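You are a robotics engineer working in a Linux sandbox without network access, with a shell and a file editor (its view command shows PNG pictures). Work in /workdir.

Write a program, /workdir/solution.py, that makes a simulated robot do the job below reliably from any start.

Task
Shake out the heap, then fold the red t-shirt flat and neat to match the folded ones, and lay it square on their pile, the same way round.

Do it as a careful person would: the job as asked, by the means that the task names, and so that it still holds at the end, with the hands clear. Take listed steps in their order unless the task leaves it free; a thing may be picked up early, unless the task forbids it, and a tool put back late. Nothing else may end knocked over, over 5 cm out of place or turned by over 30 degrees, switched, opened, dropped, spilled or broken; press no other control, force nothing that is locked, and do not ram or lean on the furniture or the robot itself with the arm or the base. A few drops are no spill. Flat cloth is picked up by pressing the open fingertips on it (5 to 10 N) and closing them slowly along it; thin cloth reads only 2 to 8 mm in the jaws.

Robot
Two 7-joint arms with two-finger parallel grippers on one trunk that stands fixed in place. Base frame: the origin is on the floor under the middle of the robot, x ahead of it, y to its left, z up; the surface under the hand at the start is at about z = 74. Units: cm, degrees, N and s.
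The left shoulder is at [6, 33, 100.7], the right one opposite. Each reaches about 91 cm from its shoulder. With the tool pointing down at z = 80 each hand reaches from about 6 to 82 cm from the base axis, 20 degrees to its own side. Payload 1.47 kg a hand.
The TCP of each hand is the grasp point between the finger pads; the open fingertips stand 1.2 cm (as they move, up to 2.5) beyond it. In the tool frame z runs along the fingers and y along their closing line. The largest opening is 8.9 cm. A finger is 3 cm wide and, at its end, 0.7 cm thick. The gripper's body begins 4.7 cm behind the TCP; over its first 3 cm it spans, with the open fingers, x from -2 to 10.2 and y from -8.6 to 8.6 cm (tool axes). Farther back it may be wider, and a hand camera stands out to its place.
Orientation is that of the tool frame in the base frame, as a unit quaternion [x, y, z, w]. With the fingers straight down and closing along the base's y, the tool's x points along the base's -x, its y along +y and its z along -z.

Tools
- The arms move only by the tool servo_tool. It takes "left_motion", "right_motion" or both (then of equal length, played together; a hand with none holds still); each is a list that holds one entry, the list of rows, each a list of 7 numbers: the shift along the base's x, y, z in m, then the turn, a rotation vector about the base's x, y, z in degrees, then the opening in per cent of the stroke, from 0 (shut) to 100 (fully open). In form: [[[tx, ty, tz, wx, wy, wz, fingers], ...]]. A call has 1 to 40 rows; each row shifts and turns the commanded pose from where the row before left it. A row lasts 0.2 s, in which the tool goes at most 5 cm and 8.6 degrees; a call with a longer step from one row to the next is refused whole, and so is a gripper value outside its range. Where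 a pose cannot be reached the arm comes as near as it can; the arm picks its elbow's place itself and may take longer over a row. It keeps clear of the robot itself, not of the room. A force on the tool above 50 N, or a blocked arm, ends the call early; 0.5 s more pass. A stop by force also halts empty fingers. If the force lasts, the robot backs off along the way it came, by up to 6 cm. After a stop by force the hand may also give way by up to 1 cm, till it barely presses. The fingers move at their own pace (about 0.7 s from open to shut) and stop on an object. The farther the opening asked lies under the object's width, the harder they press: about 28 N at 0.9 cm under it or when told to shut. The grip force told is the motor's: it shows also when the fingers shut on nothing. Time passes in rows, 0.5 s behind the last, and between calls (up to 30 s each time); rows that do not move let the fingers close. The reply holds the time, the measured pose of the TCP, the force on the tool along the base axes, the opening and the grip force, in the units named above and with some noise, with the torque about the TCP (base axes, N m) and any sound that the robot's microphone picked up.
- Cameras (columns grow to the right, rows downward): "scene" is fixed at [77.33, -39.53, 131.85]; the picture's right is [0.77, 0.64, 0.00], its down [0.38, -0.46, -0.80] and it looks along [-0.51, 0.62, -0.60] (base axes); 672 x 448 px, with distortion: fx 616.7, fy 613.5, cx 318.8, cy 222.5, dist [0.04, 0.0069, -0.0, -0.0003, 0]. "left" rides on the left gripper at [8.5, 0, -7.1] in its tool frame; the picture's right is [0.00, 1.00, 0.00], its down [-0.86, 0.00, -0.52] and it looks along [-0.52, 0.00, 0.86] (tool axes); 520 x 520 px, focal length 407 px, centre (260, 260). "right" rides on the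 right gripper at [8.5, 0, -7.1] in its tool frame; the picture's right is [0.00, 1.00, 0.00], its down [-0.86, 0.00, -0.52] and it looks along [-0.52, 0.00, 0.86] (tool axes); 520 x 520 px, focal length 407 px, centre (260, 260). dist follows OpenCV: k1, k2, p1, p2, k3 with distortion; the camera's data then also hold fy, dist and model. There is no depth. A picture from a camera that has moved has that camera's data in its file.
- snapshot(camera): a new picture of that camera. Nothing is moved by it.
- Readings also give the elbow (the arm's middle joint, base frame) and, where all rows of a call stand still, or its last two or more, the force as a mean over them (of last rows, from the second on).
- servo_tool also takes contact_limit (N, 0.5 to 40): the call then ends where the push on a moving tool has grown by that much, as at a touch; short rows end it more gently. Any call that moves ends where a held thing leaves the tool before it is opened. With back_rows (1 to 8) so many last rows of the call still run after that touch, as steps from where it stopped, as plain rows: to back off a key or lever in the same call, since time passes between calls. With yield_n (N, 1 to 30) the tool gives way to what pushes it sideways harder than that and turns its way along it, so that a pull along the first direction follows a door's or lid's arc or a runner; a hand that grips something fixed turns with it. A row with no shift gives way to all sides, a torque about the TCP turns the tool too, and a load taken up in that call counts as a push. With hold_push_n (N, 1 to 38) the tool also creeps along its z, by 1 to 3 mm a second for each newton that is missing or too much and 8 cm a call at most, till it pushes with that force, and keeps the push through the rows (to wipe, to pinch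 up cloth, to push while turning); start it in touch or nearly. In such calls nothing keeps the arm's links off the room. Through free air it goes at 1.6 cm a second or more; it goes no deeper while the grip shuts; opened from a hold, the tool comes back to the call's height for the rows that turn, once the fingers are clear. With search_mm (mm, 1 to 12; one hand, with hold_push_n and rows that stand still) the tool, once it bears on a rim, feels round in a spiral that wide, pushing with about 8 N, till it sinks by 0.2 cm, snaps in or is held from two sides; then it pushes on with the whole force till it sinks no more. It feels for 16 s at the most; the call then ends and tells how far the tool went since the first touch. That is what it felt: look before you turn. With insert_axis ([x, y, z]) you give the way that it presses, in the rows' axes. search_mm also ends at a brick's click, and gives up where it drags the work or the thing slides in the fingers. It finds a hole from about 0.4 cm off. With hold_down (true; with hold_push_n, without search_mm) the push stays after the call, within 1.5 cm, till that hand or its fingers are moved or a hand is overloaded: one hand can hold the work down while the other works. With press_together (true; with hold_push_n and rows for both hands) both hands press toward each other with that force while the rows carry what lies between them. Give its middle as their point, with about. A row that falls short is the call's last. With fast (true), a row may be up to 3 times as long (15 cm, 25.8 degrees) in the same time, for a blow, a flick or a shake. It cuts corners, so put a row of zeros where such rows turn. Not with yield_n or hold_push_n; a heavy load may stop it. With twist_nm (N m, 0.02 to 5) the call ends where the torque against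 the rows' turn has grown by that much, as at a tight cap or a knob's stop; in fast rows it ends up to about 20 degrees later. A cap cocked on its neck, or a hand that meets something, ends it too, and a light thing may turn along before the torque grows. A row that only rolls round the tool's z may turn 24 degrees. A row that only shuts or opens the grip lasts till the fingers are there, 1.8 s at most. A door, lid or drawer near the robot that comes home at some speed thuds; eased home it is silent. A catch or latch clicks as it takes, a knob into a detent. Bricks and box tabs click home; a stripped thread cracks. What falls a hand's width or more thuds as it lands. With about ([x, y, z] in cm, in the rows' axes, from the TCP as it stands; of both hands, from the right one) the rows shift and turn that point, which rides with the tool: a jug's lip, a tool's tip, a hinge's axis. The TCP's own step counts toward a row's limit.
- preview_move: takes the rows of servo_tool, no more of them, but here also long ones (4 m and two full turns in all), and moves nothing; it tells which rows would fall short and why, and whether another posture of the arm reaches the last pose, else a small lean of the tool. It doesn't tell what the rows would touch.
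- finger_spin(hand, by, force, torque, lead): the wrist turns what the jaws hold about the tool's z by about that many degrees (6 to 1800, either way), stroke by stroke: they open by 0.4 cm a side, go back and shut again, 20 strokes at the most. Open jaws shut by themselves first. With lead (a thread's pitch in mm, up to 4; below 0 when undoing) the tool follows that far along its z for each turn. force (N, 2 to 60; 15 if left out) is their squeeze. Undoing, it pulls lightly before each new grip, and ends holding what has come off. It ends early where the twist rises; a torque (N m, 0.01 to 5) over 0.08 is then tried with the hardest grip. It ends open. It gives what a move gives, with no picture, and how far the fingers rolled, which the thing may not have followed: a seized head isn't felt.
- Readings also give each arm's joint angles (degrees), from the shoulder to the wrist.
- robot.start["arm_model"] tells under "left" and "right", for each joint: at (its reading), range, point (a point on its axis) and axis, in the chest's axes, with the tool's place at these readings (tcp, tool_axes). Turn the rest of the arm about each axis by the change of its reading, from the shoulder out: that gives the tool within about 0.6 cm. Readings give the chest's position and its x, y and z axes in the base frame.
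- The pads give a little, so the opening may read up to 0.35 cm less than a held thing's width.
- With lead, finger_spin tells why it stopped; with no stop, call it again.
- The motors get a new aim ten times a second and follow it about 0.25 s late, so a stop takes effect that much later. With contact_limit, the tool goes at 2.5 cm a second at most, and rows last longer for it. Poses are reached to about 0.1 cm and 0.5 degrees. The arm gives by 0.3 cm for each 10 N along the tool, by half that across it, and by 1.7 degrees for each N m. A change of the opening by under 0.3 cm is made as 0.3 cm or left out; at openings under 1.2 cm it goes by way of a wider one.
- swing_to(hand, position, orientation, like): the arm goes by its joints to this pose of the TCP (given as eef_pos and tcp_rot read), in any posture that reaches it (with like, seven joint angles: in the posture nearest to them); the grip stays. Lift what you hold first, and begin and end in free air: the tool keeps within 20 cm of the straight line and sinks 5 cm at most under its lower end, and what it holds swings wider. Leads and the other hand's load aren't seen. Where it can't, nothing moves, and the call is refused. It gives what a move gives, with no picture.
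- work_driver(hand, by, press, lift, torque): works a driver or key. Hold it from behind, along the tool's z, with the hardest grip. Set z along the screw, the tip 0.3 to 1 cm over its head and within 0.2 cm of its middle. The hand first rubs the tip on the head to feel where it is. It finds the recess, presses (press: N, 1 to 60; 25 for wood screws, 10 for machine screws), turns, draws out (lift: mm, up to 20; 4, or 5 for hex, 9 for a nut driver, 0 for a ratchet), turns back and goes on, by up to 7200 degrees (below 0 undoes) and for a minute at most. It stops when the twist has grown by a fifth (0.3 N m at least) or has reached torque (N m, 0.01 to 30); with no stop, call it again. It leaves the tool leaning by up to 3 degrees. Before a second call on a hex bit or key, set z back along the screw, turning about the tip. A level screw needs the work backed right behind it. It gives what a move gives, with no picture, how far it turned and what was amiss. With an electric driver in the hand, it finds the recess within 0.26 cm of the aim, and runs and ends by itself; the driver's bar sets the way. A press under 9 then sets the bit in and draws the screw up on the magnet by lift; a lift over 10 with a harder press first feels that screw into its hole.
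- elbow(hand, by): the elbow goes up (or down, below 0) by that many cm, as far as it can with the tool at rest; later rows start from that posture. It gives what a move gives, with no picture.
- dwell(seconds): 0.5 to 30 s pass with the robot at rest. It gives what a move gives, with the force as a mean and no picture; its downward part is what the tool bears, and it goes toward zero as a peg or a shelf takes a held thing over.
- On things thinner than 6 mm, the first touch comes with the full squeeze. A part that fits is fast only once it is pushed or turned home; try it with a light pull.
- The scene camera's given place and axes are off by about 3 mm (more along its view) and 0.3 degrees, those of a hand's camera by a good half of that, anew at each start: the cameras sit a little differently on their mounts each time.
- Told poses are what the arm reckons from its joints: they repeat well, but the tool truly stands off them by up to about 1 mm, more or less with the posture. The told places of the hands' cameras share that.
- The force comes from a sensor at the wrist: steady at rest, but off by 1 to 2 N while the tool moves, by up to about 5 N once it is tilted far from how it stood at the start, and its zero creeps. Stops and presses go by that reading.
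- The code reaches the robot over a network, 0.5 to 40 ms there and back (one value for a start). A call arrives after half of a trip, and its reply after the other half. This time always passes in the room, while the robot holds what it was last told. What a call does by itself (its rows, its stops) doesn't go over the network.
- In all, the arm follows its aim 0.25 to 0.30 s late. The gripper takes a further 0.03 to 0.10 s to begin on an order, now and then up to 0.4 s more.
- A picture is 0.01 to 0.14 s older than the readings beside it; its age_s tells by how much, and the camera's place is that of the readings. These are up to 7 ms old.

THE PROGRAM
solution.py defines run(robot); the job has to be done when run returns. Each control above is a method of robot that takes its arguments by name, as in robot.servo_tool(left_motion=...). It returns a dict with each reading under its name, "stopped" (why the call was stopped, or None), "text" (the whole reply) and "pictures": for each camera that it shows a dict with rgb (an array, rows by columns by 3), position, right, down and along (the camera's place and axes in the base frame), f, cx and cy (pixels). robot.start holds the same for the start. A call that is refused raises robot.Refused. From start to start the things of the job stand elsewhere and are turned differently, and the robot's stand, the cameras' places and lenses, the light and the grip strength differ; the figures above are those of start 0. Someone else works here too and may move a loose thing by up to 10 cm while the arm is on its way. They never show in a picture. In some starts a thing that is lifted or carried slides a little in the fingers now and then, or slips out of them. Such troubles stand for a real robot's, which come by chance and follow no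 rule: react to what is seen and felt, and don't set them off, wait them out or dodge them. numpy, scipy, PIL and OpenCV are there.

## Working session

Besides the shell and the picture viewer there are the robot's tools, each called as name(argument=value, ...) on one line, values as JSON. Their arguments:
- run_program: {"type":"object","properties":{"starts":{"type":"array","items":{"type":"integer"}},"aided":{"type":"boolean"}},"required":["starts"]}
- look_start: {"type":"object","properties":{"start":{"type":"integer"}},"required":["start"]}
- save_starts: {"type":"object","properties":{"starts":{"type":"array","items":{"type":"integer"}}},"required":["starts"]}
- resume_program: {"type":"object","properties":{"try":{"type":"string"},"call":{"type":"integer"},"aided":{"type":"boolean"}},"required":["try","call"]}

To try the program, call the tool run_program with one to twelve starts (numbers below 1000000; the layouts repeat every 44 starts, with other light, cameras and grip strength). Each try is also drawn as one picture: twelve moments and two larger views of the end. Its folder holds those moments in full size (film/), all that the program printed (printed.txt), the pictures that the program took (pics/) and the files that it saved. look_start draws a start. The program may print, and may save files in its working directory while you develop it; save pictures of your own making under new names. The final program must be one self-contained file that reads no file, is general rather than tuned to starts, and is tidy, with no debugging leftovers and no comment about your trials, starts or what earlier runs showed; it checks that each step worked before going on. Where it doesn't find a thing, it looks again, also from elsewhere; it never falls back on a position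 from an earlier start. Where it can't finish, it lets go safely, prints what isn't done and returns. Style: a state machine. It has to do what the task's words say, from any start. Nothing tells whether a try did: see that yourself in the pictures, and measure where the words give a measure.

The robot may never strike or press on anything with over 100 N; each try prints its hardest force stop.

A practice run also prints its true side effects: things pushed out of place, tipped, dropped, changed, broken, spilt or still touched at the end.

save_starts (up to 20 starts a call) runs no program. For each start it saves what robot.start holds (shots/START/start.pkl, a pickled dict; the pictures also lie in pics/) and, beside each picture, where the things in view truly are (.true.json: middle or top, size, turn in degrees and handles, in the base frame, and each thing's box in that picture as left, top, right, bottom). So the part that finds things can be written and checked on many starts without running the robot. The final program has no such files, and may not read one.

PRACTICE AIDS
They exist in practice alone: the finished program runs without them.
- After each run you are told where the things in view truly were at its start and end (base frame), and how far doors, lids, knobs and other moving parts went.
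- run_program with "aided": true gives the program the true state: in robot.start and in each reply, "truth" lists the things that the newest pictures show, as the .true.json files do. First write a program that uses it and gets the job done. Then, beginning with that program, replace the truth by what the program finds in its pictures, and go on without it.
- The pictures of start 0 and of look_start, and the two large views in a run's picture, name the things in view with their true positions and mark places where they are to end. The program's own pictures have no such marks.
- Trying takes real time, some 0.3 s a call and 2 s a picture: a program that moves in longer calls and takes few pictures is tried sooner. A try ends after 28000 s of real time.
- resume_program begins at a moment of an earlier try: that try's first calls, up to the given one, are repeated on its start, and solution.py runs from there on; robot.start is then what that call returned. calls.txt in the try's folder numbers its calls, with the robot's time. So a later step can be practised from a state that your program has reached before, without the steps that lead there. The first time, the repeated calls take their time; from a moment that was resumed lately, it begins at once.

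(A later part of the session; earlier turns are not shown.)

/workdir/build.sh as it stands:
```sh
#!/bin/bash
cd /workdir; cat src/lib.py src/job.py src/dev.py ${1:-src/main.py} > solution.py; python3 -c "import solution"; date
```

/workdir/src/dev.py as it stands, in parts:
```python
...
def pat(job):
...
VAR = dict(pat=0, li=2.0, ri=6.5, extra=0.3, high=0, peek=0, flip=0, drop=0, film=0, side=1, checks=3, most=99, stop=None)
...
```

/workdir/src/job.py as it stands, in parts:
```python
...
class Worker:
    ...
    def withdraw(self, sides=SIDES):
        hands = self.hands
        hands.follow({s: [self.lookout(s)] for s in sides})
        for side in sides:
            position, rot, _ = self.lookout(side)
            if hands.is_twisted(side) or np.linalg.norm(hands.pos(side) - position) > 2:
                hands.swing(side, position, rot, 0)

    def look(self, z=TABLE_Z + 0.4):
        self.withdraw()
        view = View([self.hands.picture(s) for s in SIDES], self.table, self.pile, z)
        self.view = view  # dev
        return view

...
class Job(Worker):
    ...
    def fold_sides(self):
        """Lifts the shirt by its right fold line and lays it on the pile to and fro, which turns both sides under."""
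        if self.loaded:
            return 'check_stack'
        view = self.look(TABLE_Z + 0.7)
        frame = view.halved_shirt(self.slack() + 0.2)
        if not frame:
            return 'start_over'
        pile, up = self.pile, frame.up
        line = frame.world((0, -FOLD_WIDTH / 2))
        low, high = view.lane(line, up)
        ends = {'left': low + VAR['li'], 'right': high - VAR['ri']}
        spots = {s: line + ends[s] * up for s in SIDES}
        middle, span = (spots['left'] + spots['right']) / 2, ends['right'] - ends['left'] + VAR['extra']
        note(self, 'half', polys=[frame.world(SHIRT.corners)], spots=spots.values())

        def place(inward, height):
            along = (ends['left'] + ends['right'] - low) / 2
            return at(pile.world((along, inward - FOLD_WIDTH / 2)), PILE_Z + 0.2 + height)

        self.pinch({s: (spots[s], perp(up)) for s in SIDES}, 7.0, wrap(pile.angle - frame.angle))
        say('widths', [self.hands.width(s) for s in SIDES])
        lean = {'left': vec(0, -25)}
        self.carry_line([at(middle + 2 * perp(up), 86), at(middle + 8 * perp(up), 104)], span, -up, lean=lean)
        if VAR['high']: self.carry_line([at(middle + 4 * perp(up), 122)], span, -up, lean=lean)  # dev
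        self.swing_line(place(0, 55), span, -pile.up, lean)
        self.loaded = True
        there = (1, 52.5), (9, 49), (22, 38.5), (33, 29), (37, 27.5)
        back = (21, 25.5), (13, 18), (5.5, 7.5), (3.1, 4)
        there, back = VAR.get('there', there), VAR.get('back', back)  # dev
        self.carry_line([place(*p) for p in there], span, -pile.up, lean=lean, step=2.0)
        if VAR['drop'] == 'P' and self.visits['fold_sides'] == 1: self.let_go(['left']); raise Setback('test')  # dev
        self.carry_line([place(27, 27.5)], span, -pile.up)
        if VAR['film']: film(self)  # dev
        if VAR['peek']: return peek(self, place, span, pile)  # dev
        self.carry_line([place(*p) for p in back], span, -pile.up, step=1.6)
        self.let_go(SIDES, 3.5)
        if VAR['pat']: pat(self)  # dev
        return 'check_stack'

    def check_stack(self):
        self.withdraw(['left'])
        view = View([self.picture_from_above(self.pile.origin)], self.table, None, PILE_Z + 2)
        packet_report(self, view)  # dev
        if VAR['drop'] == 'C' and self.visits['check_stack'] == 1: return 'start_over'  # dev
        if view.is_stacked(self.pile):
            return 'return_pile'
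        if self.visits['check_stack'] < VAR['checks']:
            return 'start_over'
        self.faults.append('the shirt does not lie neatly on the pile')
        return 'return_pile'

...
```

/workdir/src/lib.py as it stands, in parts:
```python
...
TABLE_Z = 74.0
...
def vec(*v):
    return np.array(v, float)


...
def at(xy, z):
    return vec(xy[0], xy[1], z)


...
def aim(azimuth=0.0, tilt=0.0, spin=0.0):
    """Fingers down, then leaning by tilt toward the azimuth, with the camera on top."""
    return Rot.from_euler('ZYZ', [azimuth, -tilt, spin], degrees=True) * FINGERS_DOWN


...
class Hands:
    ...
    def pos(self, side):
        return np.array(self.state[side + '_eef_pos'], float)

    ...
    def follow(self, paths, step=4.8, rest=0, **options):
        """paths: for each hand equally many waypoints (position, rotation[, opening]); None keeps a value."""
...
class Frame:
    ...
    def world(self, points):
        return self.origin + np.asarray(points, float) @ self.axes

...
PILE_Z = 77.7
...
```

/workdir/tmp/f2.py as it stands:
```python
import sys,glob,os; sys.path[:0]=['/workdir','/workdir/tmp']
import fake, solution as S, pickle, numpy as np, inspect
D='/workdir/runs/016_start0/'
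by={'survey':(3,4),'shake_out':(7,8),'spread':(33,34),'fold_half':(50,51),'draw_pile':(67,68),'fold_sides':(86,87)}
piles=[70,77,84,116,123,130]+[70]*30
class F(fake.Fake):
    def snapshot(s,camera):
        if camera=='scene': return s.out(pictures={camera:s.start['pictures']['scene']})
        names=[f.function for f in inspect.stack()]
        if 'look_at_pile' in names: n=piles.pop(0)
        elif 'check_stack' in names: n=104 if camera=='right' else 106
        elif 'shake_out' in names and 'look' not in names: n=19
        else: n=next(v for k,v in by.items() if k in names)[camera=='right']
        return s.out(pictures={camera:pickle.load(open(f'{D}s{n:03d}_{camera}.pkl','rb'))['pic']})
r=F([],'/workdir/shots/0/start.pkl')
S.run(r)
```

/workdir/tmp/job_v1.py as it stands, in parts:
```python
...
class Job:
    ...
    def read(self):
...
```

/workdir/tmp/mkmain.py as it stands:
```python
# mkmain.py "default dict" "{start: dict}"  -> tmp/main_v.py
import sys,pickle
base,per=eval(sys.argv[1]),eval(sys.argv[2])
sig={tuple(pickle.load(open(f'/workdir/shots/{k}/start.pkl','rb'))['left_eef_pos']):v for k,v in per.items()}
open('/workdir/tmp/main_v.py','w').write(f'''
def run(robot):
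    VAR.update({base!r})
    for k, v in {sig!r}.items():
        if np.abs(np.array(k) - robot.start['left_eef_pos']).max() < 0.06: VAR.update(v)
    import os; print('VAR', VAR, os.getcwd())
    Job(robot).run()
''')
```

```bash
cd /workdir && cat src/lib.py
```

```text
from collections import Counter
from contextlib import suppress
from itertools import product

import cv2
import numpy as np
from scipy import ndimage
from scipy.spatial import cKDTree
from scipy.spatial.distance import cdist
from scipy.spatial.transform import Rotation as Rot

SIDES = ('left', 'right')
OTHER = {'left': 'right', 'right': 'left'}
SIGN = {'left': 1.0, 'right': -1.0}
TABLE_Z = 74.0
STROKE = 8.9
FINGERS_DOWN = Rot.from_quat([1, 0, 0, 0])


def vec(*v):
    return np.array(v, float)


def unit(v):
    return np.asarray(v, float) / max(np.linalg.norm(v), 1e-9)


def at(xy, z):
    return vec(xy[0], xy[1], z)


def perp(v):
    return vec(-v[1], v[0])


def heading(v):
    return float(np.degrees(np.arctan2(v[1], v[0])))


def direction(deg):
    return vec(np.cos(np.radians(deg)), np.sin(np.radians(deg)))


def wrap(deg):
    return (deg + 180.0) % 360.0 - 180.0


def aim(azimuth=0.0, tilt=0.0, spin=0.0):
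    """Fingers down, then leaning by tilt toward the azimuth, with the camera on top."""
    return Rot.from_euler('ZYZ', [azimuth, -tilt, spin], degrees=True) * FINGERS_DOWN


def tip_length(opening):
    """How far the fingertips stand beyond the TCP at an opening in cm."""
    return np.sqrt(5.5 ** 2 - (opening / 2 - 0.87) ** 2) - 3.0


def shoulder(side):
    return vec(6, 33 * SIGN[side], 100.7)


def stretch(side, p, rot):
    """Distance from the shoulder to the wrist for a pose; the arm is straight at 65 cm."""
    z = rot.apply([0, 0, 1])
    d = p - 24.7 * z - shoulder(side)
    along = d @ z
    return float(np.hypot(np.linalg.norm(d - along * z) - 7.6, along))


class Setback(Exception):
    """A step did not work."""


class Hands:
    """Moves the two hands along paths of poses."""

    def __init__(self, robot):
        self.robot = robot
        self.state = dict(robot.start)
        self.opening = {s: (self.width(s) if self.state[s + '_finger_force'] < 5 else 0.0) for s in SIDES}

    def pos(self, side):
        return np.array(self.state[side + '_eef_pos'], float)

    def rot(self, side):
        return Rot.from_quat(self.state[side + '_tcp_rot'])

    def force(self, side):
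        return np.array(self.state[side + '_force'], float)

    def width(self, side):
        return float(self.state[side + '_grip_width'])

    def call(self, name, **arguments):
        reply = getattr(self.robot, name)(**arguments)
        self.state.update(reply)
        return reply

    def picture(self, camera):
        return self.call('snapshot', camera=camera)['pictures'][camera]

    def play(self, poses, **options):
        """poses: for each hand a list of (position, rotation, opening), one for each row."""
        rows = {}
        for side, track in poses.items():
            p, q = self.pos(side), self.rot(side)
            rows[side] = []
            for position, rotation, opening in track:
                turn = (rotation * q.inv()).as_rotvec(degrees=True)
                percent = np.clip(100 * opening / STROKE, 0, 100)
                rows[side].append([float(v) for v in (*((position - p) / 100), *turn, percent)])
                p, q = position, rotation
            self.opening[side] = track[-1][2]
        for first in range(0, len(rows[side]), 40):
            reply = self.call('servo_tool', **{s + '_motion': [r[first:first + 40]] for s, r in rows.items()}, **options)
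            if reply['stopped']:
                return False
        return True

    def follow(self, paths, step=4.8, rest=0, **options):
        """paths: for each hand equally many waypoints (position, rotation[, opening]); None keeps a value."""
        turn = 24.0 if options.get('fast') else 8.2
        now = {s: (self.pos(s), self.rot(s), self.opening[s]) for s in paths}
        poses = {s: [] for s in paths}
        for points in zip(*paths.values()):
            goal, count = {}, 1
            for side, point in zip(paths, points):
                point = list(point) + [None] * (3 - len(point))
                p, q, w = (old if new is None else new for old, new in zip(now[side], point))
                goal[side] = (np.array(p, float), q, w)
                angle = np.degrees((q * now[side][1].inv()).magnitude())
                count = max(count, int(np.ceil(np.linalg.norm(p - now[side][0]) / step)), int(np.ceil(angle / turn)))
            for side, (p, q, w) in goal.items():
                p0, q0, _ = now[side]
                axis = (q * q0.inv()).as_rotvec()
                poses[side] += [(p0 + t * (p - p0), Rot.from_rotvec(t * axis) * q0, w) for t in np.arange(1, count + 1) / count]
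            now = goal
        for side in poses:
            poses[side] += [now[side]] * rest
        done = self.play(poses, **options)
        return done and all(np.linalg.norm(self.pos(s) - now[s][0]) < 2.0 for s in paths)

    def move(self, paths, **options):
        if not self.follow(paths, **options):
            raise Setback('a move was cut short')

    def swing(self, side, position, rot, yaw):
        """Goes to a pose by the joints, with the elbow up and the wrist unwound."""
        azimuth = heading(position[:2] - shoulder(side)[:2])
        like = [-SIGN[side] * azimuth, 0, 0, 90, 0, 70, SIGN[side] * wrap(yaw - azimuth)]
        try:
            self.call('swing_to', hand=side, position=position.tolist(), orientation=rot.as_quat().tolist(), like=[float(v) for v in like])
        except self.robot.Refused as refusal:
            say('swing refused', side, position, refusal)
            self.move({side: [(position, rot)]})

    def is_twisted(self, side):
        return abs(self.state[side + '_joint angles'][2]) > 40


# ---------------------------------------------------------------- pictures

CELL = 0.25
X0, X1, Y0, Y1 = 5.0, 105.0, -85.0, 75.0
GRID_X = np.arange(X0, X1, CELL)
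GRID_Y = np.arange(Y0, Y1, CELL)
FINGER_OUTLINE = np.array([(0, 385), (52, 308), (104, 308), (124, 395), (80, 520), (0, 520)])


def project(pic, points):
    d = np.asarray(points, float) - pic['position']
    depth = np.maximum(d @ pic['along'], 1e-3)
    u, v = d @ pic['right'] / depth, d @ pic['down'] / depth
    if 'dist' in pic:
        r2 = u * u + v * v
        gain = 1 + pic['dist'][0] * r2 + pic['dist'][1] * r2 * r2
        u, v = u * gain, v * gain
    return pic['cx'] + pic['f'] * u, pic['cy'] + pic.get('fy', pic['f']) * v


def redness(rgb):
    rgb = rgb.astype(np.float32)
    return (rgb[..., 0] - rgb[..., 1]) / (rgb[..., 0] + rgb[..., 1] + 12)


def plan_view(pictures, z):
    """The pictures of the hand cameras as one map of the plane at height z (rows: x, columns: y)."""
    grid = np.stack(np.broadcast_arrays(GRID_X[:, None], GRID_Y[None, :], z), -1)
    colour = np.zeros(grid.shape, np.uint8)
    best = np.zeros(grid.shape[:2], np.float32)
    for pic in pictures:
        clear = np.ones(pic['rgb'].shape[:2], np.uint8)
        cv2.fillPoly(clear, [FINGER_OUTLINE, FINGER_OUTLINE * (-1, 1) + (520, 0)], 0)
        u, v = (c.astype(np.float32) for c in project(pic, grid))
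        seen = cv2.remap(clear, u, v, cv2.INTER_NEAREST)
        score = seen / np.linalg.norm(grid - pic['position'], axis=-1)
        better = score > best
        colour[better] = cv2.remap(pic['rgb'], u, v, cv2.INTER_LINEAR, borderMode=cv2.BORDER_REPLICATE)[better]
        best = np.maximum(best, score)
    return colour, best > 0


def cell_points(mask):
    i, j = np.nonzero(mask)
    return np.stack([GRID_X[i], GRID_Y[j]], 1)


def blobs(mask, least=20.0):
    """Connected parts of a map mask of at least so many square cm, the largest first."""
    count, labels, stats, _ = cv2.connectedComponentsWithStats(mask.astype(np.uint8), connectivity=4)
    order = [k for k in np.argsort(-stats[:, 4]) if k and stats[k, 4] * CELL ** 2 >= least]
    return [labels == k for k in order]


def cells(points):
    points = np.atleast_2d(points)
    i = np.clip(np.round((points[:, 0] - X0) / CELL).astype(int), 0, len(GRID_X) - 1)
    j = np.clip(np.round((points[:, 1] - Y0) / CELL).astype(int), 0, len(GRID_Y) - 1)
    return i, j


def polygon_mask(points, margin=0.0):
    mask = np.zeros((len(GRID_X), len(GRID_Y)), np.uint8)
    i, j = cells(points)
    cv2.fillPoly(mask, [np.stack([j, i], 1)], 1)
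    return grown(mask, margin)


def grown(mask, margin):
    return cv2.distanceTransform((mask == 0).astype(np.uint8), cv2.DIST_L2, 3) * CELL <= margin


def normals_of(ring, reach):
    tangent = np.roll(ring, -reach, 0) - np.roll(ring, reach, 0)
    turning = np.sign(np.sum(ring[:, 0] * tangent[:, 1] - ring[:, 1] * tangent[:, 0]))
    return turning * tangent[:, ::-1] * (1, -1) / np.maximum(np.linalg.norm(tangent, axis=1, keepdims=True), 1e-6)


def rim(mask, known):
    """Points of a blob's outline and their outward normals, where the map shows what lies beyond."""
    contour = max(cv2.findContours(mask.astype(np.uint8), cv2.RETR_EXTERNAL, cv2.CHAIN_APPROX_NONE)[0], key=len)[:, 0]
    ring = ndimage.uniform_filter1d(np.stack([GRID_X[contour[:, 1]], GRID_Y[contour[:, 0]]], 1), 3, axis=0, mode='wrap')
    normals = normals_of(ring, 4)
    ring = ring + normals * CELL / 2
    keep = known[cells(ring + 0.6 * normals)] & (np.arange(len(ring)) % 2 == 0)
    return ring[keep], normals[keep]


class Frame:
    """A garment's place on the table: its first axis points to the collar, its second to the left of that."""

    def __init__(self, origin, angle):
        self.origin, self.angle = np.array(origin, float), wrap(angle)
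        self.up = direction(angle)
        self.axes = np.stack([self.up, perp(self.up)])

    def world(self, points):
        return self.origin + np.asarray(points, float) @ self.axes

    def local(self, points):
        return (np.asarray(points, float) - self.origin) @ self.axes.T


class Outline:
    """A symmetric garment outline, given by its left half, to be fitted to the rim of a blob. Its telling part counts most."""

    def __init__(self, half, telling=None):
        half = np.array(half, float)
        self.corners = np.vstack([half, half[-2:0:-1] * (1, -1)])
        closed = np.vstack([self.corners, self.corners[:1]])
        run = np.r_[0, np.cumsum(np.linalg.norm(np.diff(closed, axis=0), axis=1))]
        steps = np.arange(0, run[-1], 0.5)
        self.points = np.stack([np.interp(steps, run, closed[:, k]) for k in (0, 1)], 1)
        self.normals = normals_of(self.points, 2)
        self.weights = 1.0 + 2 * telling(self.points) if telling else np.ones(len(steps))
        self.tree = cKDTree(np.hstack([self.points, 2.5 * self.normals]))

    def guesses(self, points, normals, angles, count=8):
        """The frames for which most pairs of like-directed outline points vote."""
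        points, normals = points[::3], normals[::3]
        found = []
        for angle in angles:
            axes = Frame((0, 0), angle).axes
            i, j = np.nonzero(normals @ (self.normals[::3] @ axes).T > 0.95)
            if not len(i):
                continue
            shift = points[i] - self.points[::3][j] @ axes
            low = shift.min(0)
            index = ((shift - low) / 1.5).astype(int)
            votes = np.zeros(index.max(0) + 1, np.float32)
            np.add.at(votes, tuple(index.T), self.weights[::3][j])
            votes = cv2.GaussianBlur(votes, (3, 3), 0.8)
            peak = np.unravel_index(votes.argmax(), votes.shape)
            found.append((votes.max(), Frame(low + 1.5 * (np.array(peak) + 0.5), angle)))
        chosen = []
        for _, frame in sorted(found, key=lambda item: -item[0]):
            if all(abs(wrap(frame.angle - other.angle)) > 12 for other in chosen):
                chosen.append(frame)
        return chosen[:count]

    def refine(self, frame, points, normals, weights=1.0):
        for scale in (2.5, 2.0, 1.5, 1.2, 1.0, 0.8, 0.8, 0.8):
            local = frame.local(points)
            distance, k = self.tree.query(np.hstack([local, 2.5 * normals @ frame.axes.T]))
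            n = self.normals[k]
            w = np.sqrt(np.exp(-0.5 * (distance / (1.5 * scale)) ** 2) * weights)
            design = np.column_stack([n, local[:, 0] * n[:, 1] - local[:, 1] * n[:, 0]]) * w[:, None]
            error = np.sum((local - self.points[k]) * n, 1) * w
            step = np.linalg.solve(design.T @ design + np.diag([0.1, 0.1, 10.0]), design.T @ error)
            frame = Frame(frame.world(step[:2]), frame.angle + np.degrees(step[2]))
        return frame

    def misses(self, frame, points, normals):
        """For each point of the outline, how far it is from a rim point that faces the same way."""
        tree = cKDTree(np.hstack([frame.local(points), 2.5 * normals @ frame.axes.T]))
        return tree.query(np.hstack([self.points, 2.5 * self.normals]))[0]

    def fit(self, mask, known, outside_cost=0.15, angles=range(0, 360, 5)):
        """The best frame, and a score: cm of matched outline less a cost for cloth outside it."""
        points, normals = rim(mask, known)
        best = (None, -np.inf)
        for frame in self.guesses(points, normals, angles):
            frame = self.refine(frame, points, normals)
            matched = 0.5 * np.sum(self.weights * np.exp(-0.5 * (self.misses(frame, points, normals) / 1.3) ** 2))
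            outside = np.sum(mask & ~polygon_mask(frame.world(self.corners), 2.0)) * CELL ** 2
            best = max(best, (frame, matched - outside_cost * outside), key=lambda item: item[1])
        return best


def shoulder_line(local):
    return (local[:, 0] > -9) & (np.abs(local[:, 1]) < 18)


# Outlines in cm. The shirt's origin is between the tips of its collar, a folded one's at its middle.
SHIRT_LENGTH, BODY_HALF = 68.3, 24.0
FOLD_WIDTH, FOLD_LENGTH, WAIST = 28.0, 35.5, -34.0
PRINT_DEPTH, PRINT_SLANT = 21.0, 0.6
COLLAR = [(-2.1, 0), (-1.7, 4), (0, 7.5), (-1.6, 9.3)]
SLEEVE = [(-5.0, 20.2), (-15.6, 37), (-28.9, 29.4), (-27.4, 24.3)]
SHIRT = Outline(COLLAR + SLEEVE + [(-SHIRT_LENGTH, BODY_HALF), (-SHIRT_LENGTH, 0)], shoulder_line)
FOLDED = Outline([(15.9, 0), (16.2, 4), (17.4, 7.2), (16.0, 8.7), (14.7, 13.7), (-17.4, 13.3), (-17.9, 0)])
PILE_Z = 77.7


class Table:
    """The near, far and left edges of the table top. A wall stands at the far one."""

    def __init__(self, pictures):
        colour, seen = plan_view(pictures, TABLE_Z)
        light = np.where(seen & (redness(colour) < 0.22), colour[..., 2].astype(float), np.nan)
        self.near = self.edge(light[:, (GRID_Y > -25) & (GRID_Y < 40)], GRID_X, 42, 12)
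        self.far = self.edge(light[:, (GRID_Y > 0) & (GRID_Y < 40)], GRID_X, self.near + 54, self.near + 62)
        rows = (GRID_X > self.near + 22) & (GRID_X < self.far - 3)
        self.left = self.edge(light[rows].T, GRID_Y, 30, 72)

    @staticmethod
    def edge(light, axis, inner, outer):
        """Where the brightness first drops sharply on the way from inner to outer."""
        way = int(np.sign(outer - inner))
        drop = np.nan_to_num(way * (light[:-4] - light[4:]) / (light[4:] + light[:-4] + 30)).mean(1)
        span = np.flatnonzero((axis[2:-2] - inner) * (axis[2:-2] - outer) < 0)[::way]
        first = np.argmax(drop[span] >= 0.4 * drop[span].max())
        return float(axis[2:-2][span[first + np.argmax(drop[span[first:first + 6]])]])

    def bears(self, points):
        """Which points lie where the fingers can be pressed on the top."""
        x, y = np.transpose(points)
        return (x > self.near + 0.5) & (x < self.far - 4) & (y < self.left - 0.5)

    def region(self, margin):
        x, y = GRID_X[:, None], GRID_Y[None, :]
        return (x > self.near - margin) & (x < self.far + 3) & (y < self.left + margin)


def red_blobs(colour, region, least):
    red = (redness(cv2.GaussianBlur(colour, (3, 3), 0.6)) > 0.25) & region
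    return blobs(ndimage.binary_fill_holes(ndimage.binary_opening(red)), least)
```

```bash
cd /workdir && cp src/job.py tmp/job_before_press.py && python3 - <<'E'
s=open('src/job.py').read()
s=s.replace("""        if self.loaded:
            return 'check_stack'
        view = self.look(TABLE_Z + 0.7)""","""        if self.loaded:
            return 'press_flat'
        view = self.look(TABLE_Z + 0.7)""")
s=s.replace("back = (21, 25.5), (13, 18), (5.5, 7.5), (3.1, 4)","back = (21, 25.5), (13, 18), (5.3, 7.5), (2.8, 4)")
s=s.replace("""        if VAR['pat']: pat(self)  # dev
        return 'check_stack'
""","""        return 'press_flat'

    def press_flat(self):
        \"\"\"Presses the folds of the stacked shirt down with the open fingertips.\"\"\"
        hands, pile = self.hands, self.pile
        self.withdraw()
        for u, v, turn in ((-15.8, 7.5, 0), (-15.8, -7.5, 0), (-12, 11.5, 90), (7, 11.5, 90), (7, -11.5, 90), (-12, -11.5, 90)):
            spot = at(pile.world((u, v)), PILE_Z + 1.5)
            if hands.follow({'right': [(spot + vec(0, 0, 9), aim(pile.angle + turn), 7.0), (spot + vec(0, 0, 3), None)]}):
                hands.follow({'right': [(spot, None)]}, step=1.0, contact_limit=12.0)
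            hands.follow({'right': [(hands.pos('right') + vec(0, 0, 9), None)]})
        return 'check_stack'
""")
s=s.replace("VAR['li']","2.0").replace("VAR['ri']","6.5").replace("VAR['extra']","0.3").replace("VAR['checks']","3")
import re
s=re.sub(r"        if VAR\['(high|film|peek)'\].*# dev\n","",s)
s=s.replace("        there, back = VAR.get('there', there), VAR.get('back', back)  # dev\n","")
open('src/job.py','w').write(s)
E
grep -n "VAR" src/job.py; python3 tmp/mkmain.py "dict()" "{}" && ./build.sh tmp/main_v.py && (cd tmp/w && python3 ../f2.py | tail -15); cat tmp/t12.py tmp/t16.py; ls runs | sed 's/.*_start//' | sort -n | uniq | tr '\n' ' '
```

```text
394:        if VAR['flip'] and self.visits['shake_out'] == 1: choices = choices[:1]  # dev
564:        if VAR['drop'] == 'S' and self.visits['spread'] == 1: self.let_go(['left']); raise Setback('test')  # dev
594:        if VAR['drop'] == 'H' and self.visits['fold_half'] == 1: self.let_go(['left']); raise Setback('test')  # dev
646:        if VAR['drop'] == 'P' and self.visits['fold_sides'] == 1: self.let_go(['left']); raise Setback('test')  # dev
667:        if VAR['drop'] == 'C' and self.visits['check_stack'] == 1: return 'start_over'  # dev
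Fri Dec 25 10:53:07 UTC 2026
D span 86.1
S [83.2 12.3] print -2.3 slants [ 0.4 -0.6] errors [-0.5  0.3 -0.1  0.   0.1]
H [69.1 24.3] 0 skew -1.7 length 36.6 sides [-25.5  23.7]
slid 2 [0. 0.] 3
H [69.  24.2] 0 skew -1.7 length 36.6 sides [-25.5  23.5]
widths [0.3, 0.3]
near [-17.  -19.9 -18.6 -18.1] far [15.6 17.1 16.9 16.4] right [-14.7 -14.7 -15.1] left [13.9 13.9 14.1] top None
over 0.0 chest [-0.6 -0.9] 1.4
slid 4 [-0.  0.] 0
# the packet's true neck, corners and top in the frame of the pile as estimated before the last fold
import sys,glob,pickle,re,numpy as np
np.set_printoptions(precision=1,suppress=True,linewidth=200)
for d in sorted(sum([glob.glob(f'/workdir/runs/{int(r):03d}_start*') for r in sys.argv[1:]],[])):
    pk=sorted(glob.glob(d+'/*_packet.png'))
    if not pk: continue
    n=int(pk[-1].split('/')[-1][:3]); t=open(d+'/log.txt').read(); t=t[:t.index(f'#{n} snap')]
    est=np.array(re.findall(r'^pile \[ *(\S+) +(\S+?) *\] (\S+)',t,re.M)[-1],float)
    tr=pickle.load(open(f'{d}/s{n:03d}_right.pkl','rb'))['truth']
    if not tr: continue
    W=[x for x in tr if 'work' in x['name']][0]
    c=est[:2]; a=np.radians(est[2]); A=np.array([[np.cos(a),np.sin(a)],[-np.sin(a),np.cos(a)]])
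    L=lambda p:(np.array(p)[...,:2]-c)@A.T
    C=L(W['corners']); C=C[np.lexsort((C[:,1]>0,C[:,0]>0))]
    print(d.split('/')[-1],est,'neck',L(W['neck']),'corners',C.ravel(),'top',W['top_z'],re.findall(r'length \S+',t)[-1])
# hem and sleeve corners before (shirt frame, shifted to pile u) and after the last fold (pile frame); grip widths
import sys,glob,pickle,re,numpy as np
np.set_printoptions(precision=1,suppress=True,linewidth=220)
def fr(c,a):
    a=np.radians(a); A=np.array([[np.cos(a),np.sin(a)],[-np.sin(a),np.cos(a)]])
    return lambda p:(np.array(p)[...,:2]-c)@A.T
for d in sorted(sum([glob.glob(f'/workdir/runs/{int(r):03d}_start*') for r in sys.argv[1:]],[])):
    pk=sorted(glob.glob(d+'/*_packet.png'))
    if not pk: continue
    n=int(pk[-1].split('/')[-1][:3]); t=open(d+'/log.txt').read(); t=t[:t.index(f'#{n} snap')]
    est=np.array(re.findall(r'^pile \[ *(\S+) +(\S+?) *\] (\S+)',t,re.M)[-1],float)
    W=lambda n:[x for x in pickle.load(open(f'{d}/s{n:03d}_right.pkl','rb'))['truth'] if 'work' in x['name']][0]
    m=int(sorted(glob.glob(d+'/*_half.png'))[-1].split('/')[-1][:3])
    H=np.array(re.findall(r'^H \[ *(\S+) +(\S+?) *\] (\S+)',t,re.M)[-1],float)
    a,b=W(m),W(n)
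    seg=t[t.rindex('STATE fold_sides'):]
    wl=re.findall(r'     l .* w(\S+) ',seg); wr=re.findall(r'     r .* w(\S+) ',seg)
    print(d.split('/')[-1][4:],'H',(fr(H[:2],H[2])(a['own_corners'])+(17.9,0)).ravel(),a['top_z'],'P',fr(est[:2],est[2])(b['own_corners']).ravel(),b['top_z'],'wl',wl[-7],wl[-4],'wr',wr[-8],wr[-5])
0 1 2 3 4 5 6 7 8 9 10 11 12 13 14 15 16 17 18 19 20 21 22 23 24 25 27 28 30 31 32 33 34 35 36 37 38 39 40 41 43 
```

run_program(starts=[55,65,70,73,86,44,45,46,48,49,50,52], aided=true)

```text
start 55: the program ran to its end; ended at 343 s after 166 calls; force stops 0; side effects: none; picture: runs/051_start55/film.png
truly, at the start (base frame, cm): red work t-shirt middle [40.7, -3.7, 78.4], its own corners (two of the hem, then the upper outer ends) [[31.3, -4.5, 74.3], [41.7, -1.9, 74.2], [32.6, -16.2, 75.2], [33.8, 2.2, 74.1]], the middle of its top edge [51.6, -6.9, 74.4], 12% lying open
truly, at the end (base frame, cm): red work t-shirt middle [49.7, -53.8, 78.9], its own corners (two of the hem, then the upper outer ends) [[65.4, -50.1, 78.0], [62.9, -61.2, 78.1], [56.0, -52.5, 78.4], [53.1, -58.9, 78.0]], the middle of its top edge [67.3, -54.1, 78.1], 30% lying open
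D span 66.7
S [72.2 11.8] print 0.4 slants [-4.  -1.2] errors [-0.2 -0.1  0.4 -0.1  0.4]
H [62.4 24.1] 1 skew -0.6 length 35.2 sides [-24.6  24.2]
slid 3 [-0.5  0.2] 0
H [62.4 24.1] 1 skew -1.1 length 35.3 sides [-24.8  24. ]
widths [0.9, 0.77]
near [-17.9 -17.8 -17.7 -17.5] far [15.2 16.5 17.5 15.4] right [-13.9 -14.9 -14.8] left [14.7 14.8 14.4] top 81.2
over 0.0 chest [-1.6  1. ] 0.1
slid 4 [-0.2 -0.3] 4

start 65: the program ran to its end; ended at 335 s after 157 calls; force stops 0; side effects: none; picture: runs/051_start65/film.png
truly, at the start (base frame, cm): red work t-shirt middle [52.4, -13.2, 78.4], its own corners (two of the hem, then the upper outer ends) [[61.7, -12.5, 74.3], [51.3, -15.1, 74.2], [60.4, -0.7, 75.2], [59.2, -19.2, 74.1]], the middle of its top edge [41.4, -10.1, 74.4], 12% lying open; folded red t-shirt middle [62.6, -50.3, 76.9], turned -100.0 degrees; folded red t-shirt middle [64.2, -50.2, 74.9], turned -102.0 degrees
truly, at the end (base frame, cm): red work t-shirt middle [61.0, -51.3, 79.0], its own corners (two of the hem, then the upper outer ends) [[76.8, -46.7, 78.2], [74.1, -57.7, 78.0], [67.4, -50.6, 78.4], [64.3, -54.7, 78.0]], the middle of its top edge [78.4, -52.3, 78.1], 30% lying open
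D span 73.7
S [82.4  6.9] print 0.0 slants [-4.  -1.8] errors [-0.3 -0.2  0.3 -0.3  0.3]
H [67.6 22.6] 0 skew -1.7 length 35.8 sides [-25.1  23.4]
slid 4 [ 0.  -0.3] 2
H [67.5 22.6] 0 skew -1.5 length 35.8 sides [-25.1  23.4]
widths [0.78, 0.84]
near [-17.3 -17.1 -17.5 -17.6] far [16.  17.7 17.4 15.3] right [-12.8 -14.4 -15.2] left [14.  15.1 15.2] top 81.0
over 0.0 chest [-1.2 -0.5] -1.1
slid 2 [-1.1 -0.8] 6

start 70: the program ran to its end; ended at 311 s after 152 calls; force stops 0; side effects: none; picture: runs/051_start70/film.png
truly, at the start (base frame, cm): red work t-shirt middle [50.7, -3.7, 78.4], its own corners (two of the hem, then the upper outer ends) [[41.3, -4.5, 74.3], [51.7, -1.9, 74.2], [42.6, -16.2, 75.2], [43.8, 2.2, 74.1]], the middle of its top edge [61.6, -6.9, 74.4], 12% lying open; folded red t-shirt middle [52.2, -41.4, 76.9], turned -82.0 degrees; folded red t-shirt middle [53.6, -40.0, 74.9], turned -85.0 degrees
truly, at the end (base frame, cm): red work t-shirt middle [52.1, -42.4, 79.1], its own corners (two of the hem, then the upper outer ends) [[64.0, -37.1, 78.2], [64.1, -45.6, 78.1], [58.3, -42.0, 78.6], [58.5, -46.4, 78.0]], the middle of its top edge [70.6, -39.5, 78.1], 30% lying open
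D span 68.2
S [81.9 13.1] print 1.2 slants [-2.7 -4.4] errors [-0.1 -0.3 -0.2 -0.4  0.5]
H [67.6 23.2] 2 skew -0.2 length 36.3 sides [-23.4  24.4]
slid 3 [-0.3  0.1] 2
H [67.5 23.2] 1 skew -0.7 length 36.3 sides [-23.9  24.1]
widths [0.65, 0.88]
near [-18.7 -18.5 -18.1 -18.1] far [16.2 18.  18.1 16.2] right [-13.6 -14.4 -14.5] left [12.7 14.6 14.4] top 81.6
over 0.0 chest [-0.7  0.9] -0.2
slid 2 [ 1.8 -0.7] 0

start 73: the program ran to its end; ended at 325 s after 148 calls; force stops 0; side effects: none; picture: runs/051_start73/film.png
truly, at the start (base frame, cm): red work t-shirt middle [40.7, -8.7, 78.4], its own corners (two of the hem, then the upper outer ends) [[31.3, -9.5, 74.3], [41.7, -6.9, 74.2], [32.6, -21.3, 75.2], [33.8, -2.8, 74.1]], the middle of its top edge [51.6, -11.9, 74.4], 12% lying open
truly, at the end (base frame, cm): red work t-shirt middle [49.5, -53.7, 79.0], its own corners (two of the hem, then the upper outer ends) [[61.1, -47.3, 78.1], [63.7, -55.4, 78.1], [53.2, -50.3, 78.6], [56.3, -57.4, 78.0]], the middle of its top edge [67.3, -48.5, 78.1], 31% lying open
D span 66.0
S [71.2  8.1] print 0.7 slants [-3.9  0.4] errors [-0.   0.   0.6 -0.3  0.3]
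H [62.6 22.1] 1 skew 0.1 length 35.6 sides [-23.8  24.5]
slid 3 [-0.4  0.4] 0
H [62.6 22.1] 1 skew 0.2 length 35.6 sides [-23.8  24.5]
widths [0.81, 0.81]
near [-18.2 -18.4 -18.4 -18. ] far [16.  18.1 17.9 15.8] right [-13.8 -15.3 -14.6] left [14.1 14.5 14.2] top 81.2
over 0.0 chest [-0.8  0.3] -1.0
slid 2 [ 0.3 -0.2] 0

start 86: the program ran to its end; ended at 335 s after 160 calls; force stops 0; side effects: none; picture: runs/051_start86/film.png
truly, at the start (base frame, cm): red work t-shirt middle [47.3, -3.3, 78.4], its own corners (two of the hem, then the upper outer ends) [[56.7, -2.5, 74.3], [46.3, -5.1, 74.2], [55.4, 9.3, 75.2], [54.2, -9.2, 74.1]], the middle of its top edge [36.4, -0.1, 74.4], 12% lying open; folded red t-shirt middle [46.9, -38.6, 76.9], turned -86.0 degrees; folded red t-shirt middle [48.4, -37.6, 74.9], turned -88.0 degrees
truly, at the end (base frame, cm): red work t-shirt middle [46.0, -38.9, 78.9], its own corners (two of the hem, then the upper outer ends) [[60.0, -30.9, 78.0], [60.0, -41.4, 78.1], [52.6, -36.1, 78.3], [49.7, -41.6, 78.0]], the middle of its top edge [63.8, -37.4, 78.1], 30% lying open
D span 68.0
S [77.9 17.8] print -1.3 slants [-6.1 -1.8] errors [-0.7 -0.3  0.6 -0.1  0.3]
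H [62.8 24.2] -1 skew -2.8 length 36.3 sides [-26.   22.8]
slid 3 [-0.7  0.1] 2
H [62.8 24.2] 0 skew -2.8 length 36.2 sides [-26.   22.8]
widths [0.8, 0.76]
near [-17.4 -17.5 -17.7 -17.6] far [15.1 17.4 17.8 16.3] right [-14.  -15.  -14.6] left [14.3 14.7 14.5] top 81.1
over 0.0 chest [-1.  -0.4] 1.1
slid 3 [ 0.5 -0.1] 2

start 44: the program ran to its end; ended at 318 s after 151 calls; force stops 0; side effects: none; picture: runs/051_start44/film.png
truly, at the start (base frame, cm): red work t-shirt middle [50.7, -3.7, 78.4], its own corners (two of the hem, then the upper outer ends) [[41.3, -4.5, 74.3], [51.7, -1.9, 74.2], [42.6, -16.2, 75.2], [43.8, 2.2, 74.1]], the middle of its top edge [61.6, -6.9, 74.4], 12% lying open
truly, at the end (base frame, cm): red work t-shirt middle [56.2, -51.4, 78.9], its own corners (two of the hem, then the upper outer ends) [[73.5, -49.4, 78.1], [67.7, -61.2, 78.1], [61.8, -50.6, 78.4], [61.1, -55.0, 78.0]], the middle of its top edge [73.2, -56.2, 78.2], 31% lying open
D span 66.0
S [81.9 12.9] print 2.5 slants [-4.6 -3.6] errors [ 0.1 -0.4  0.1  0.1  0.3]
H [67.7 24.8] 2 skew -0.9 length 35.1 sides [-25.2  23.5]
slid 2 [-0.5  0.3] 3
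H [67.7 24.9] 2 skew -0.9 length 35.1 sides [-25.3  23.5]
widths [0.68, 0.72]
near [-17.4 -17.3 -17.3 -17.2] far [15.8 17.5 17.4 15.6] right [-14.5 -15.6 -15.7] left [14.4 15.1 15.4] top 81.2
over 0.0 chest [-1.4 -0.6] -0.3
slid 3 [ 0.9 -1.3] 0

start 45: the program ran to its end; ended at 319 s after 149 calls; force stops 0; side effects: none; picture: runs/051_start45/film.png
truly, at the start (base frame, cm): red work t-shirt middle [47.4, -13.2, 78.4], its own corners (two of the hem, then the upper outer ends) [[56.7, -12.5, 74.3], [46.3, -15.1, 74.2], [55.4, -0.7, 75.2], [54.2, -19.2, 74.1]], the middle of its top edge [36.4, -10.1, 74.4], 12% lying open
truly, at the end (base frame, cm): red work t-shirt middle [58.1, -55.8, 79.0], its own corners (two of the hem, then the upper outer ends) [[71.9, -54.1, 78.0], [71.2, -61.9, 78.1], [64.1, -56.0, 78.4], [62.0, -61.5, 78.0]], the middle of its top edge [75.8, -56.6, 78.1], 29% lying open
D span 73.4
S [77.   7.6] print -0.1 slants [-3.  -4.1] errors [-0.4 -0.3 -0.1 -0.2  0.6]
H [62.6 21.3] 0 skew -1.3 length 35.6 sides [-24.   24.3]
slid 3 [-0.   0.3] 1
H [62.4 21.5] -1 skew -1.8 length 35.6 sides [-24.5  23.8]
widths [0.8, 0.8]
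near [-17.3 -17.7 -17.6 -17.1] far [15.9 17.6 17.6 15.8] right [-13.5 -14.  -13.8] left [13.9 14.4 14.2] top 81.3
over 0.0 chest [-0.8  0.9] 0.3
slid 2 [-0.4 -0.2] -1

start 46: the program ran to its end; ended at 724 s after 322 calls; force stops 0; side effects: none; picture: runs/051_start46/film.png
truly, at the start (base frame, cm): red work t-shirt middle [40.7, -3.7, 78.4], its own corners (two of the hem, then the upper outer ends) [[31.3, -4.5, 74.3], [41.7, -1.9, 74.2], [32.6, -16.2, 75.2], [33.8, 2.2, 74.1]], the middle of its top edge [51.6, -6.9, 74.4], 12% lying open; folded red t-shirt middle [53.0, -47.8, 76.9], turned -92.0 degrees; folded red t-shirt middle [54.7, -47.7, 74.9], turned -95.0 degrees
truly, at the end (base frame, cm): red work t-shirt middle [49.7, -47.9, 78.9], its own corners (two of the hem, then the upper outer ends) [[63.4, -46.2, 78.1], [62.0, -55.2, 78.1], [55.0, -45.9, 78.5], [54.7, -53.7, 78.0]], the middle of its top edge [68.2, -49.3, 78.1], 31% lying open
D span 67.4
S [71.  12.2] print -2.0 slants [-3.4  5. ] errors [-0.3  0.5  1.2 -0.5  0.4]
S [74.3 13. ] print -3.3 slants [-3.4 -0.3] errors [-0.9  0.   0.4 -0.   1.5]
D span 53.7
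D span 75.0
S [72.8 14.4] print 3.7 slants [12.9  7.4] errors [ 2.2  2.  -0.8 -1.2  1.1]
S [74.7 17.9] print 6.7 slants [8.7 1.6] errors [ 2.2  1.2 -1.  -0.6  1.8]
D span 65.1
S [71.7 13.1] print -1.4 slants [-4.   3.8] errors [-0.2  0.3  1.1 -0.5  0.3]
H [62.9 23.2] 0 skew -0.4 length 36.5 sides [-24.2  24.6]
slid 3 [-0.   0.2] 0
H [62.9 23.3] 1 skew -0.4 length 36.5 sides [-24.2  24.5]
widths [0.67, 0.8]
near [-17.3 -17.4 -17.8 -18.1] far [16.5 18.5 17.7 16.2] right [-13.8 -15.1 -15.2] left [13.7 14.1 13.6] top 81.1
over 0.0 chest [-0.2 -0.4] -2.6
slid 2 [-1.5 -0.2] -2

start 48: the program ran to its end; ended at 326 s after 149 calls; force stops 0; side effects: none; picture: runs/051_start48/film.png
truly, at the start (base frame, cm): red work t-shirt middle [52.4, -13.2, 78.4], its own corners (two of the hem, then the upper outer ends) [[61.7, -12.5, 74.3], [51.3, -15.1, 74.2], [60.4, -0.7, 75.2], [59.2, -19.2, 74.1]], the middle of its top edge [41.4, -10.1, 74.4], 12% lying open; folded red t-shirt middle [57.5, -50.2, 76.9], turned -73.0 degrees; folded red t-shirt middle [58.7, -49.4, 74.9], turned -76.0 degrees
truly, at the end (base frame, cm): red work t-shirt middle [57.3, -50.4, 79.0], its own corners (two of the hem, then the upper outer ends) [[70.5, -43.3, 78.1], [71.7, -53.5, 78.1], [63.4, -49.1, 78.4], [61.9, -53.3, 78.0]], the middle of its top edge [74.8, -46.8, 78.3], 30% lying open
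D span 72.2
S [82.8  8.1] print 1.3 slants [-4.7 -5.2] errors [-0.3 -0.5 -0.1 -0.2  0.5]
H [66.8 22.8] 1 skew -1.3 length 35.7 sides [-24.8  24. ]
slid 2 [-0.6  0. ] -1
H [66.8 22.8] 1 skew -1.4 length 35.7 sides [-25.  24.]
widths [0.85, 0.82]
near [-17.1 -17.1 -17.1 -16.9] far [16.2 17.8 18.  16.1] right [-13.1 -14.1 -14.3] left [13.5 15.1 14.9] top 81.0
over 0.0 chest [-0.8  0.3] -0.0
slid 3 [1.3 0.2] -4

start 49: the program ran to its end; ended at 332 s after 157 calls; force stops 0; side effects: none; picture: runs/051_start49/film.png
truly, at the start (base frame, cm): red work t-shirt middle [50.7, -3.7, 78.4], its own corners (two of the hem, then the upper outer ends) [[41.3, -4.5, 74.3], [51.7, -1.9, 74.2], [42.6, -16.3, 75.2], [43.8, 2.2, 74.1]], the middle of its top edge [61.6, -6.9, 74.4], 12% lying open; folded red t-shirt middle [54.8, -39.2, 76.9], turned -73.0 degrees; folded red t-shirt middle [55.9, -38.4, 74.9], turned -76.0 degrees
truly, at the end (base frame, cm): red work t-shirt middle [54.3, -39.2, 79.0], its own corners (two of the hem, then the upper outer ends) [[66.4, -29.8, 78.0], [69.7, -38.8, 78.1], [60.1, -32.8, 78.4], [57.7, -41.5, 78.0]], the middle of its top edge [70.6, -33.1, 78.1], 30% lying open
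D span 64.4
S [82.8 14.4] print -3.6 slants [-0.2  0.6] errors [-0.7  0.4  0.1 -0.2  0.2]
H [68.  23.7] -3 skew -3.8 length 35.9 sides [-26.1  22.2]
slid 3 [-0.6  0.3] 2
H [68.  23.7] -3 skew -3.8 length 35.9 sides [-26.1  22.2]
widths [0.82, 0.74]
near [-18.5 -18.3 -17.6 -17.4] far [14.9 16.6 17.6 15.7] right [-13.8 -15.  -14.9] left [13.4 14.8 14.5] top 81.2
over 0.0 chest [-1.9 -0. ] 2.6
slid 3 [1.1 0.3] 5

start 50: the program ran to its end; ended at 351 s after 160 calls; force stops 0; side effects: none; picture: runs/051_start50/film.png
truly, at the start (base frame, cm): red work t-shirt middle [42.3, 1.8, 78.4], its own corners (two of the hem, then the upper outer ends) [[51.7, 2.5, 74.3], [41.3, -0.1, 74.2], [50.4, 14.3, 75.2], [49.2, -4.2, 74.1]], the middle of its top edge [31.4, 4.9, 74.4], 12% lying open
truly, at the end (base frame, cm): red work t-shirt middle [41.6, -42.1, 79.0], its own corners (two of the hem, then the upper outer ends) [[55.9, -39.1, 78.0], [56.4, -46.5, 78.1], [47.4, -41.6, 78.4], [44.9, -48.4, 78.0]], the middle of its top edge [59.3, -39.0, 78.3], 29% lying open
D span 68.5
S [72.8 21.8] print -2.3 slants [-2.  -1.3] errors [-0.7  0.1  0.1 -0.3  0.2]
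H [62.4 23.5] 1 skew -0.6 length 35.3 sides [-24.   23.8]
slid 2 [ 1.  -1.3] 2
H [62.3 23.6] 1 skew -0.8 length 35.2 sides [-24.   23.7]
widths [0.84, 0.84]
near [-18.2 -18.1 -17.8 -17.6] far [15.5 16.5 16.7 15.3] right [-12.7 -13.9 -14.2] left [14.1 14.2 14. ] top 81.3
over 0.0 chest [-2.1  1.8] 0.9
slid 4 [ 0.3 -0. ] 1

start 52: the program ran to its end; ended at 321 s after 148 calls; force stops 0; side effects: none; picture: runs/051_start52/film.png
truly, at the start (base frame, cm): red work t-shirt middle [47.4, -13.2, 78.4], its own corners (two of the hem, then the upper outer ends) [[56.7, -12.5, 74.3], [46.3, -15.1, 74.2], [55.4, -0.7, 75.2], [54.2, -19.2, 74.1]], the middle of its top edge [36.4, -10.1, 74.4], 12% lying open; folded red t-shirt middle [50.1, -46.7, 76.9], turned -75.0 degrees; folded red t-shirt middle [51.3, -45.7, 74.9], turned -78.0 degrees
truly, at the end (base frame, cm): red work t-shirt middle [49.5, -47.1, 79.0], its own corners (two of the hem, then the upper outer ends) [[62.6, -39.0, 78.0], [64.3, -48.7, 78.1], [55.9, -43.0, 78.4], [52.9, -50.5, 78.0]], the middle of its top edge [66.2, -42.3, 78.2], 30% lying open
D span 71.5
S [76.8  7.7] print -1.6 slants [-1.1 -3.1] errors [-0.6 -0.  -0.3 -0.1  0.3]
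H [61.9 22.7] -1 skew -2.5 length 35.7 sides [-25.8  22.7]
slid 3 [ 0.3 -0.3] 1
H [61.9 22.7] -1 skew -2.4 length 35.7 sides [-25.8  22.8]
widths [0.84, 0.72]
near [-17.9 -17.6 -17.2 -17. ] far [15.  16.8 17.4 15.8] right [-13.8 -15.  -14.4] left [13.6 14.5 14.1] top 81.2
over 0.0 chest [-1.3  0.3] 1.4
slid 2 [0.9 0.1] 1
```

```bash
cd /workdir && python3 tmp/t12.py 51; python3 tmp/t16.py 51; cat tmp/sheet.py; python3 tmp/sheet.py 51 packet 330 330
```

```text
051_start44 [ 53.5 -32.7 -32.4] neck [16.1 -0.3] corners [-17.5 -14.  -17.4  13.6  13.9 -15.8  15.   14.6] top 81.2 length 35.1
051_start45 [ 48.2 -34.7 -33.8] neck [16.7  0.1] corners [-17.3 -13.3 -16.8  13.6  15.8 -14.3  15.8  14.1] top 81.3 length 35.6
051_start46 [ 47.  -32.8 -34.7] neck [17.3 -0.6] corners [-18.  -13.2 -17.   13.   15.2 -15.3  16.7  14. ] top 81.1 length 36.5
051_start48 [ 52.9 -33.  -35.8] neck [16.6 -0.1] corners [-17.4 -13.2 -17.3  12.9  14.8 -14.1  14.9  15.1] top 81.0 length 35.7
051_start49 [ 53.7 -32.7 -33.1] neck [16.   0.2] corners [-17.2 -13.6 -18.   11.7  15.5 -15.3  14.7  13.7] top 81.2 length 35.9
051_start50 [ 48.  -34.3 -33.1] neck [16.1  1.8] corners [-17.2 -12.5 -18.2  13.2  14.2 -13.9  14.9  13.8] top 81.3 length 35.2
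051_start52 [ 48.5 -34.3 -34.5] neck [16.   0.3] corners [-16.7 -13.8 -17.5  13.2  15.7 -14.   14.6  14.5] top 81.2 length 35.7
051_start55 [ 46.5 -32.8 -35. ] neck [15.8  0.7] corners [-17.2 -13.8 -16.9  14.3  14.3 -14.9  14.3  14.8] top 81.2 length 35.3
051_start65 [ 53.8 -33.3 -33.3] neck [16.3 -0.1] corners [-18.1 -12.2 -17.5  12.8  14.5 -15.5  15.8  14.8] top 81.0 length 35.8
051_start70 [ 53.2 -32.9 -32.5] neck [17.   0.2] corners [-17.7 -13.4 -18.9  10.9  15.3 -14.3  15.4  14.6] top 81.6 length 36.3
051_start73 [ 46.6 -32.6 -34.5] neck [16.6 -0.2] corners [-17.5 -13.2 -18.   12.5  14.6 -14.7  15.8  14.3] top 81.2 length 35.6
051_start86 [ 47.8 -32.9 -32.7] neck [16.6 -1. ] corners [-17.7 -13.4 -17.3  13.1  15.5 -15.1  14.5  14.6] top 81.1 length 36.2
start44 H [ 14.4  23.1  12.1 -23.5   5.4 -27.7   3.   28. ] 77.2 P [14.6  6.3 12.  -6.6  3.6  2.   4.1 -2.4] 81.2 wl 0.65 3.44 wr 7.0 7.0
start45 H [  9.5  24.6  11.4 -22.3   5.3 -28.2   2.6  26.3] 76.7 P [12.8  2.3 12.7 -5.6  5.2 -0.2  3.4 -5.8] 81.3 wl 0.7 3.52 wr 6.91 6.91
start46 H [ 11.3  25.   10.7 -22.9   3.1 -24.    2.2  29.1] 78.1 P [12.5  2.3 11.6 -6.7  4.   2.2  4.2 -5.7] 81.1 wl 0.61 3.52 wr 7.01 7.01
start48 H [ 13.8  23.5  11.7 -23.3   4.6 -29.7   4.   26.3] 77.7 P [13.1  4.2 12.1 -6.   5.   0.1  2.6 -3.7] 81.0 wl 0.75 3.47 wr 6.97 6.97
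start49 H [ 11.7  22.5  12.4 -23.9   7.2 -28.4   2.3  25.4] 76.8 P [13.2  4.7 13.2 -4.7  6.3  3.9  1.2 -3.4] 81.2 wl 0.7 3.43 wr 6.94 6.94
start50 H [ 14.   23.4  13.4 -24.1   3.  -28.2   5.9  26.5] 77.0 P [12.7  1.9 12.9 -5.5  4.1 -0.1  1.3 -6.7] 81.3 wl 0.69 3.51 wr 7.0 7.0
start52 H [ 13.4  22.4  12.4 -22.9   5.7 -29.9  -0.2  25.9] 77.3 P [13.3  4.5 12.6 -5.3  5.9  2.2  1.1 -4.3] 81.2 wl 0.72 3.52 wr 6.96 6.96
start55 H [ 14.5  22.9  11.9 -25.    2.6 -30.    5.6  26.4] 76.6 P [13.7  4.6 12.  -6.6  4.4  1.5  2.  -5.1] 81.2 wl 0.8 3.46 wr 6.94 6.94
start65 H [ 12.7  22.7  11.8 -21.5   4.4 -27.9   2.1  25.5] 78.0 P [14.4  5.5 12.4 -5.5  5.2  1.2  2.3 -3.2] 81.0 wl 0.68 3.47 wr 7.01 7.01
start70 H [ 11.6  24.3  11.  -22.5   3.7 -27.4   2.3  26.5] 77.3 P [10.9  3.4  9.8 -5.   4.6 -0.6  4.2 -5.1] 81.6 wl 0.65 3.51 wr 6.99 6.99
start73 H [ 11.3  24.7   9.8 -21.4   5.  -28.2   6.5  28. ] 77.1 P [11.1  2.7 11.4 -5.9  2.7  2.   3.7 -5.6] 81.2 wl 0.75 3.48 wr 6.99 6.99
start86 H [ 12.3  22.2  10.  -21.6   4.1 -30.    3.3  26.6] 77.8 P [13.6  5.8 12.4 -4.7  5.6  1.6  2.1 -3.5] 81.1 wl 0.71 3.44 wr 6.99 6.99
# contact sheet: sheet.py RUN kinds H W [starts...]; pictures of each start in time order, each start on new rows
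import sys,glob,cv2,numpy as np,pickle,re,os
run,kinds,H,W=sys.argv[1],sys.argv[2].split(','),int(sys.argv[3]),int(sys.argv[4])
flow=os.environ.get('FLOW')
dirs=[f'/workdir/runs/{run}_start{k}' for k in sys.argv[5:]] or sorted(glob.glob(f'/workdir/runs/{run}_start*'),key=lambda d:int(d.split('start')[1]))
rows=[[]]
for d in dirs:
    fs=[]
    for k in kinds:
        if k.startswith('scene'): fs+=sorted(glob.glob(f'{d}/s*_scene.pkl'))[int(k[5:]):][:1]
        else: fs+=glob.glob(f'{d}/[0-9]*_{k}.png')
    if not flow and rows[-1]: rows.append([])
    for f in sorted(fs,key=lambda f:int(re.search(r'(\d+)_[a-z]+\.p',f)[1])):
        if f.endswith('pkl'): im=pickle.load(open(f,'rb'))['pic']['rgb'][...,::-1].copy()
        else:
            im=cv2.imread(f)
            if re.search('_p[a-z]+.png',f):
                g=(im[...,1]==255)&(im[...,2]==0); i,j=np.nonzero(g); ci,cj=int(i.mean()),int(j.mean())
                im=np.pad(im,((220,220),(220,220),(0,0)))[ci+10:ci+430,cj+20:cj+420].copy()
        im=cv2.resize(im,(im.shape[1]*H//im.shape[0],H),interpolation=cv2.INTER_AREA)
        cv2.putText(im,d.split('start')[1]+' '+f.split('/')[-1][:-4],(3,14),0,0.5,(0,255,255),1)
        if sum(i.shape[1] for i in rows[-1])+im.shape[1]>W: rows.append([])
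        rows[-1].append(im)
rows=[np.hstack(r) for r in rows if r]; w=max(r.shape[1] for r in rows)
cv2.imwrite('/workdir/tmp/m.png',np.vstack([np.pad(r,((0,0),(0,w-r.shape[1]),(0,0))) for r in rows]))Traceback (most recent call last):
  File "/workdir/tmp/sheet.py", line 24, in <module>
    rows=[np.hstack(r) for r in rows if r]; w=max(r.shape[1] for r in rows)
                                              ~~~^^^^^^^^^^^^^^^^^^^^^^^^^^
ValueError: max() iterable argument is empty
```

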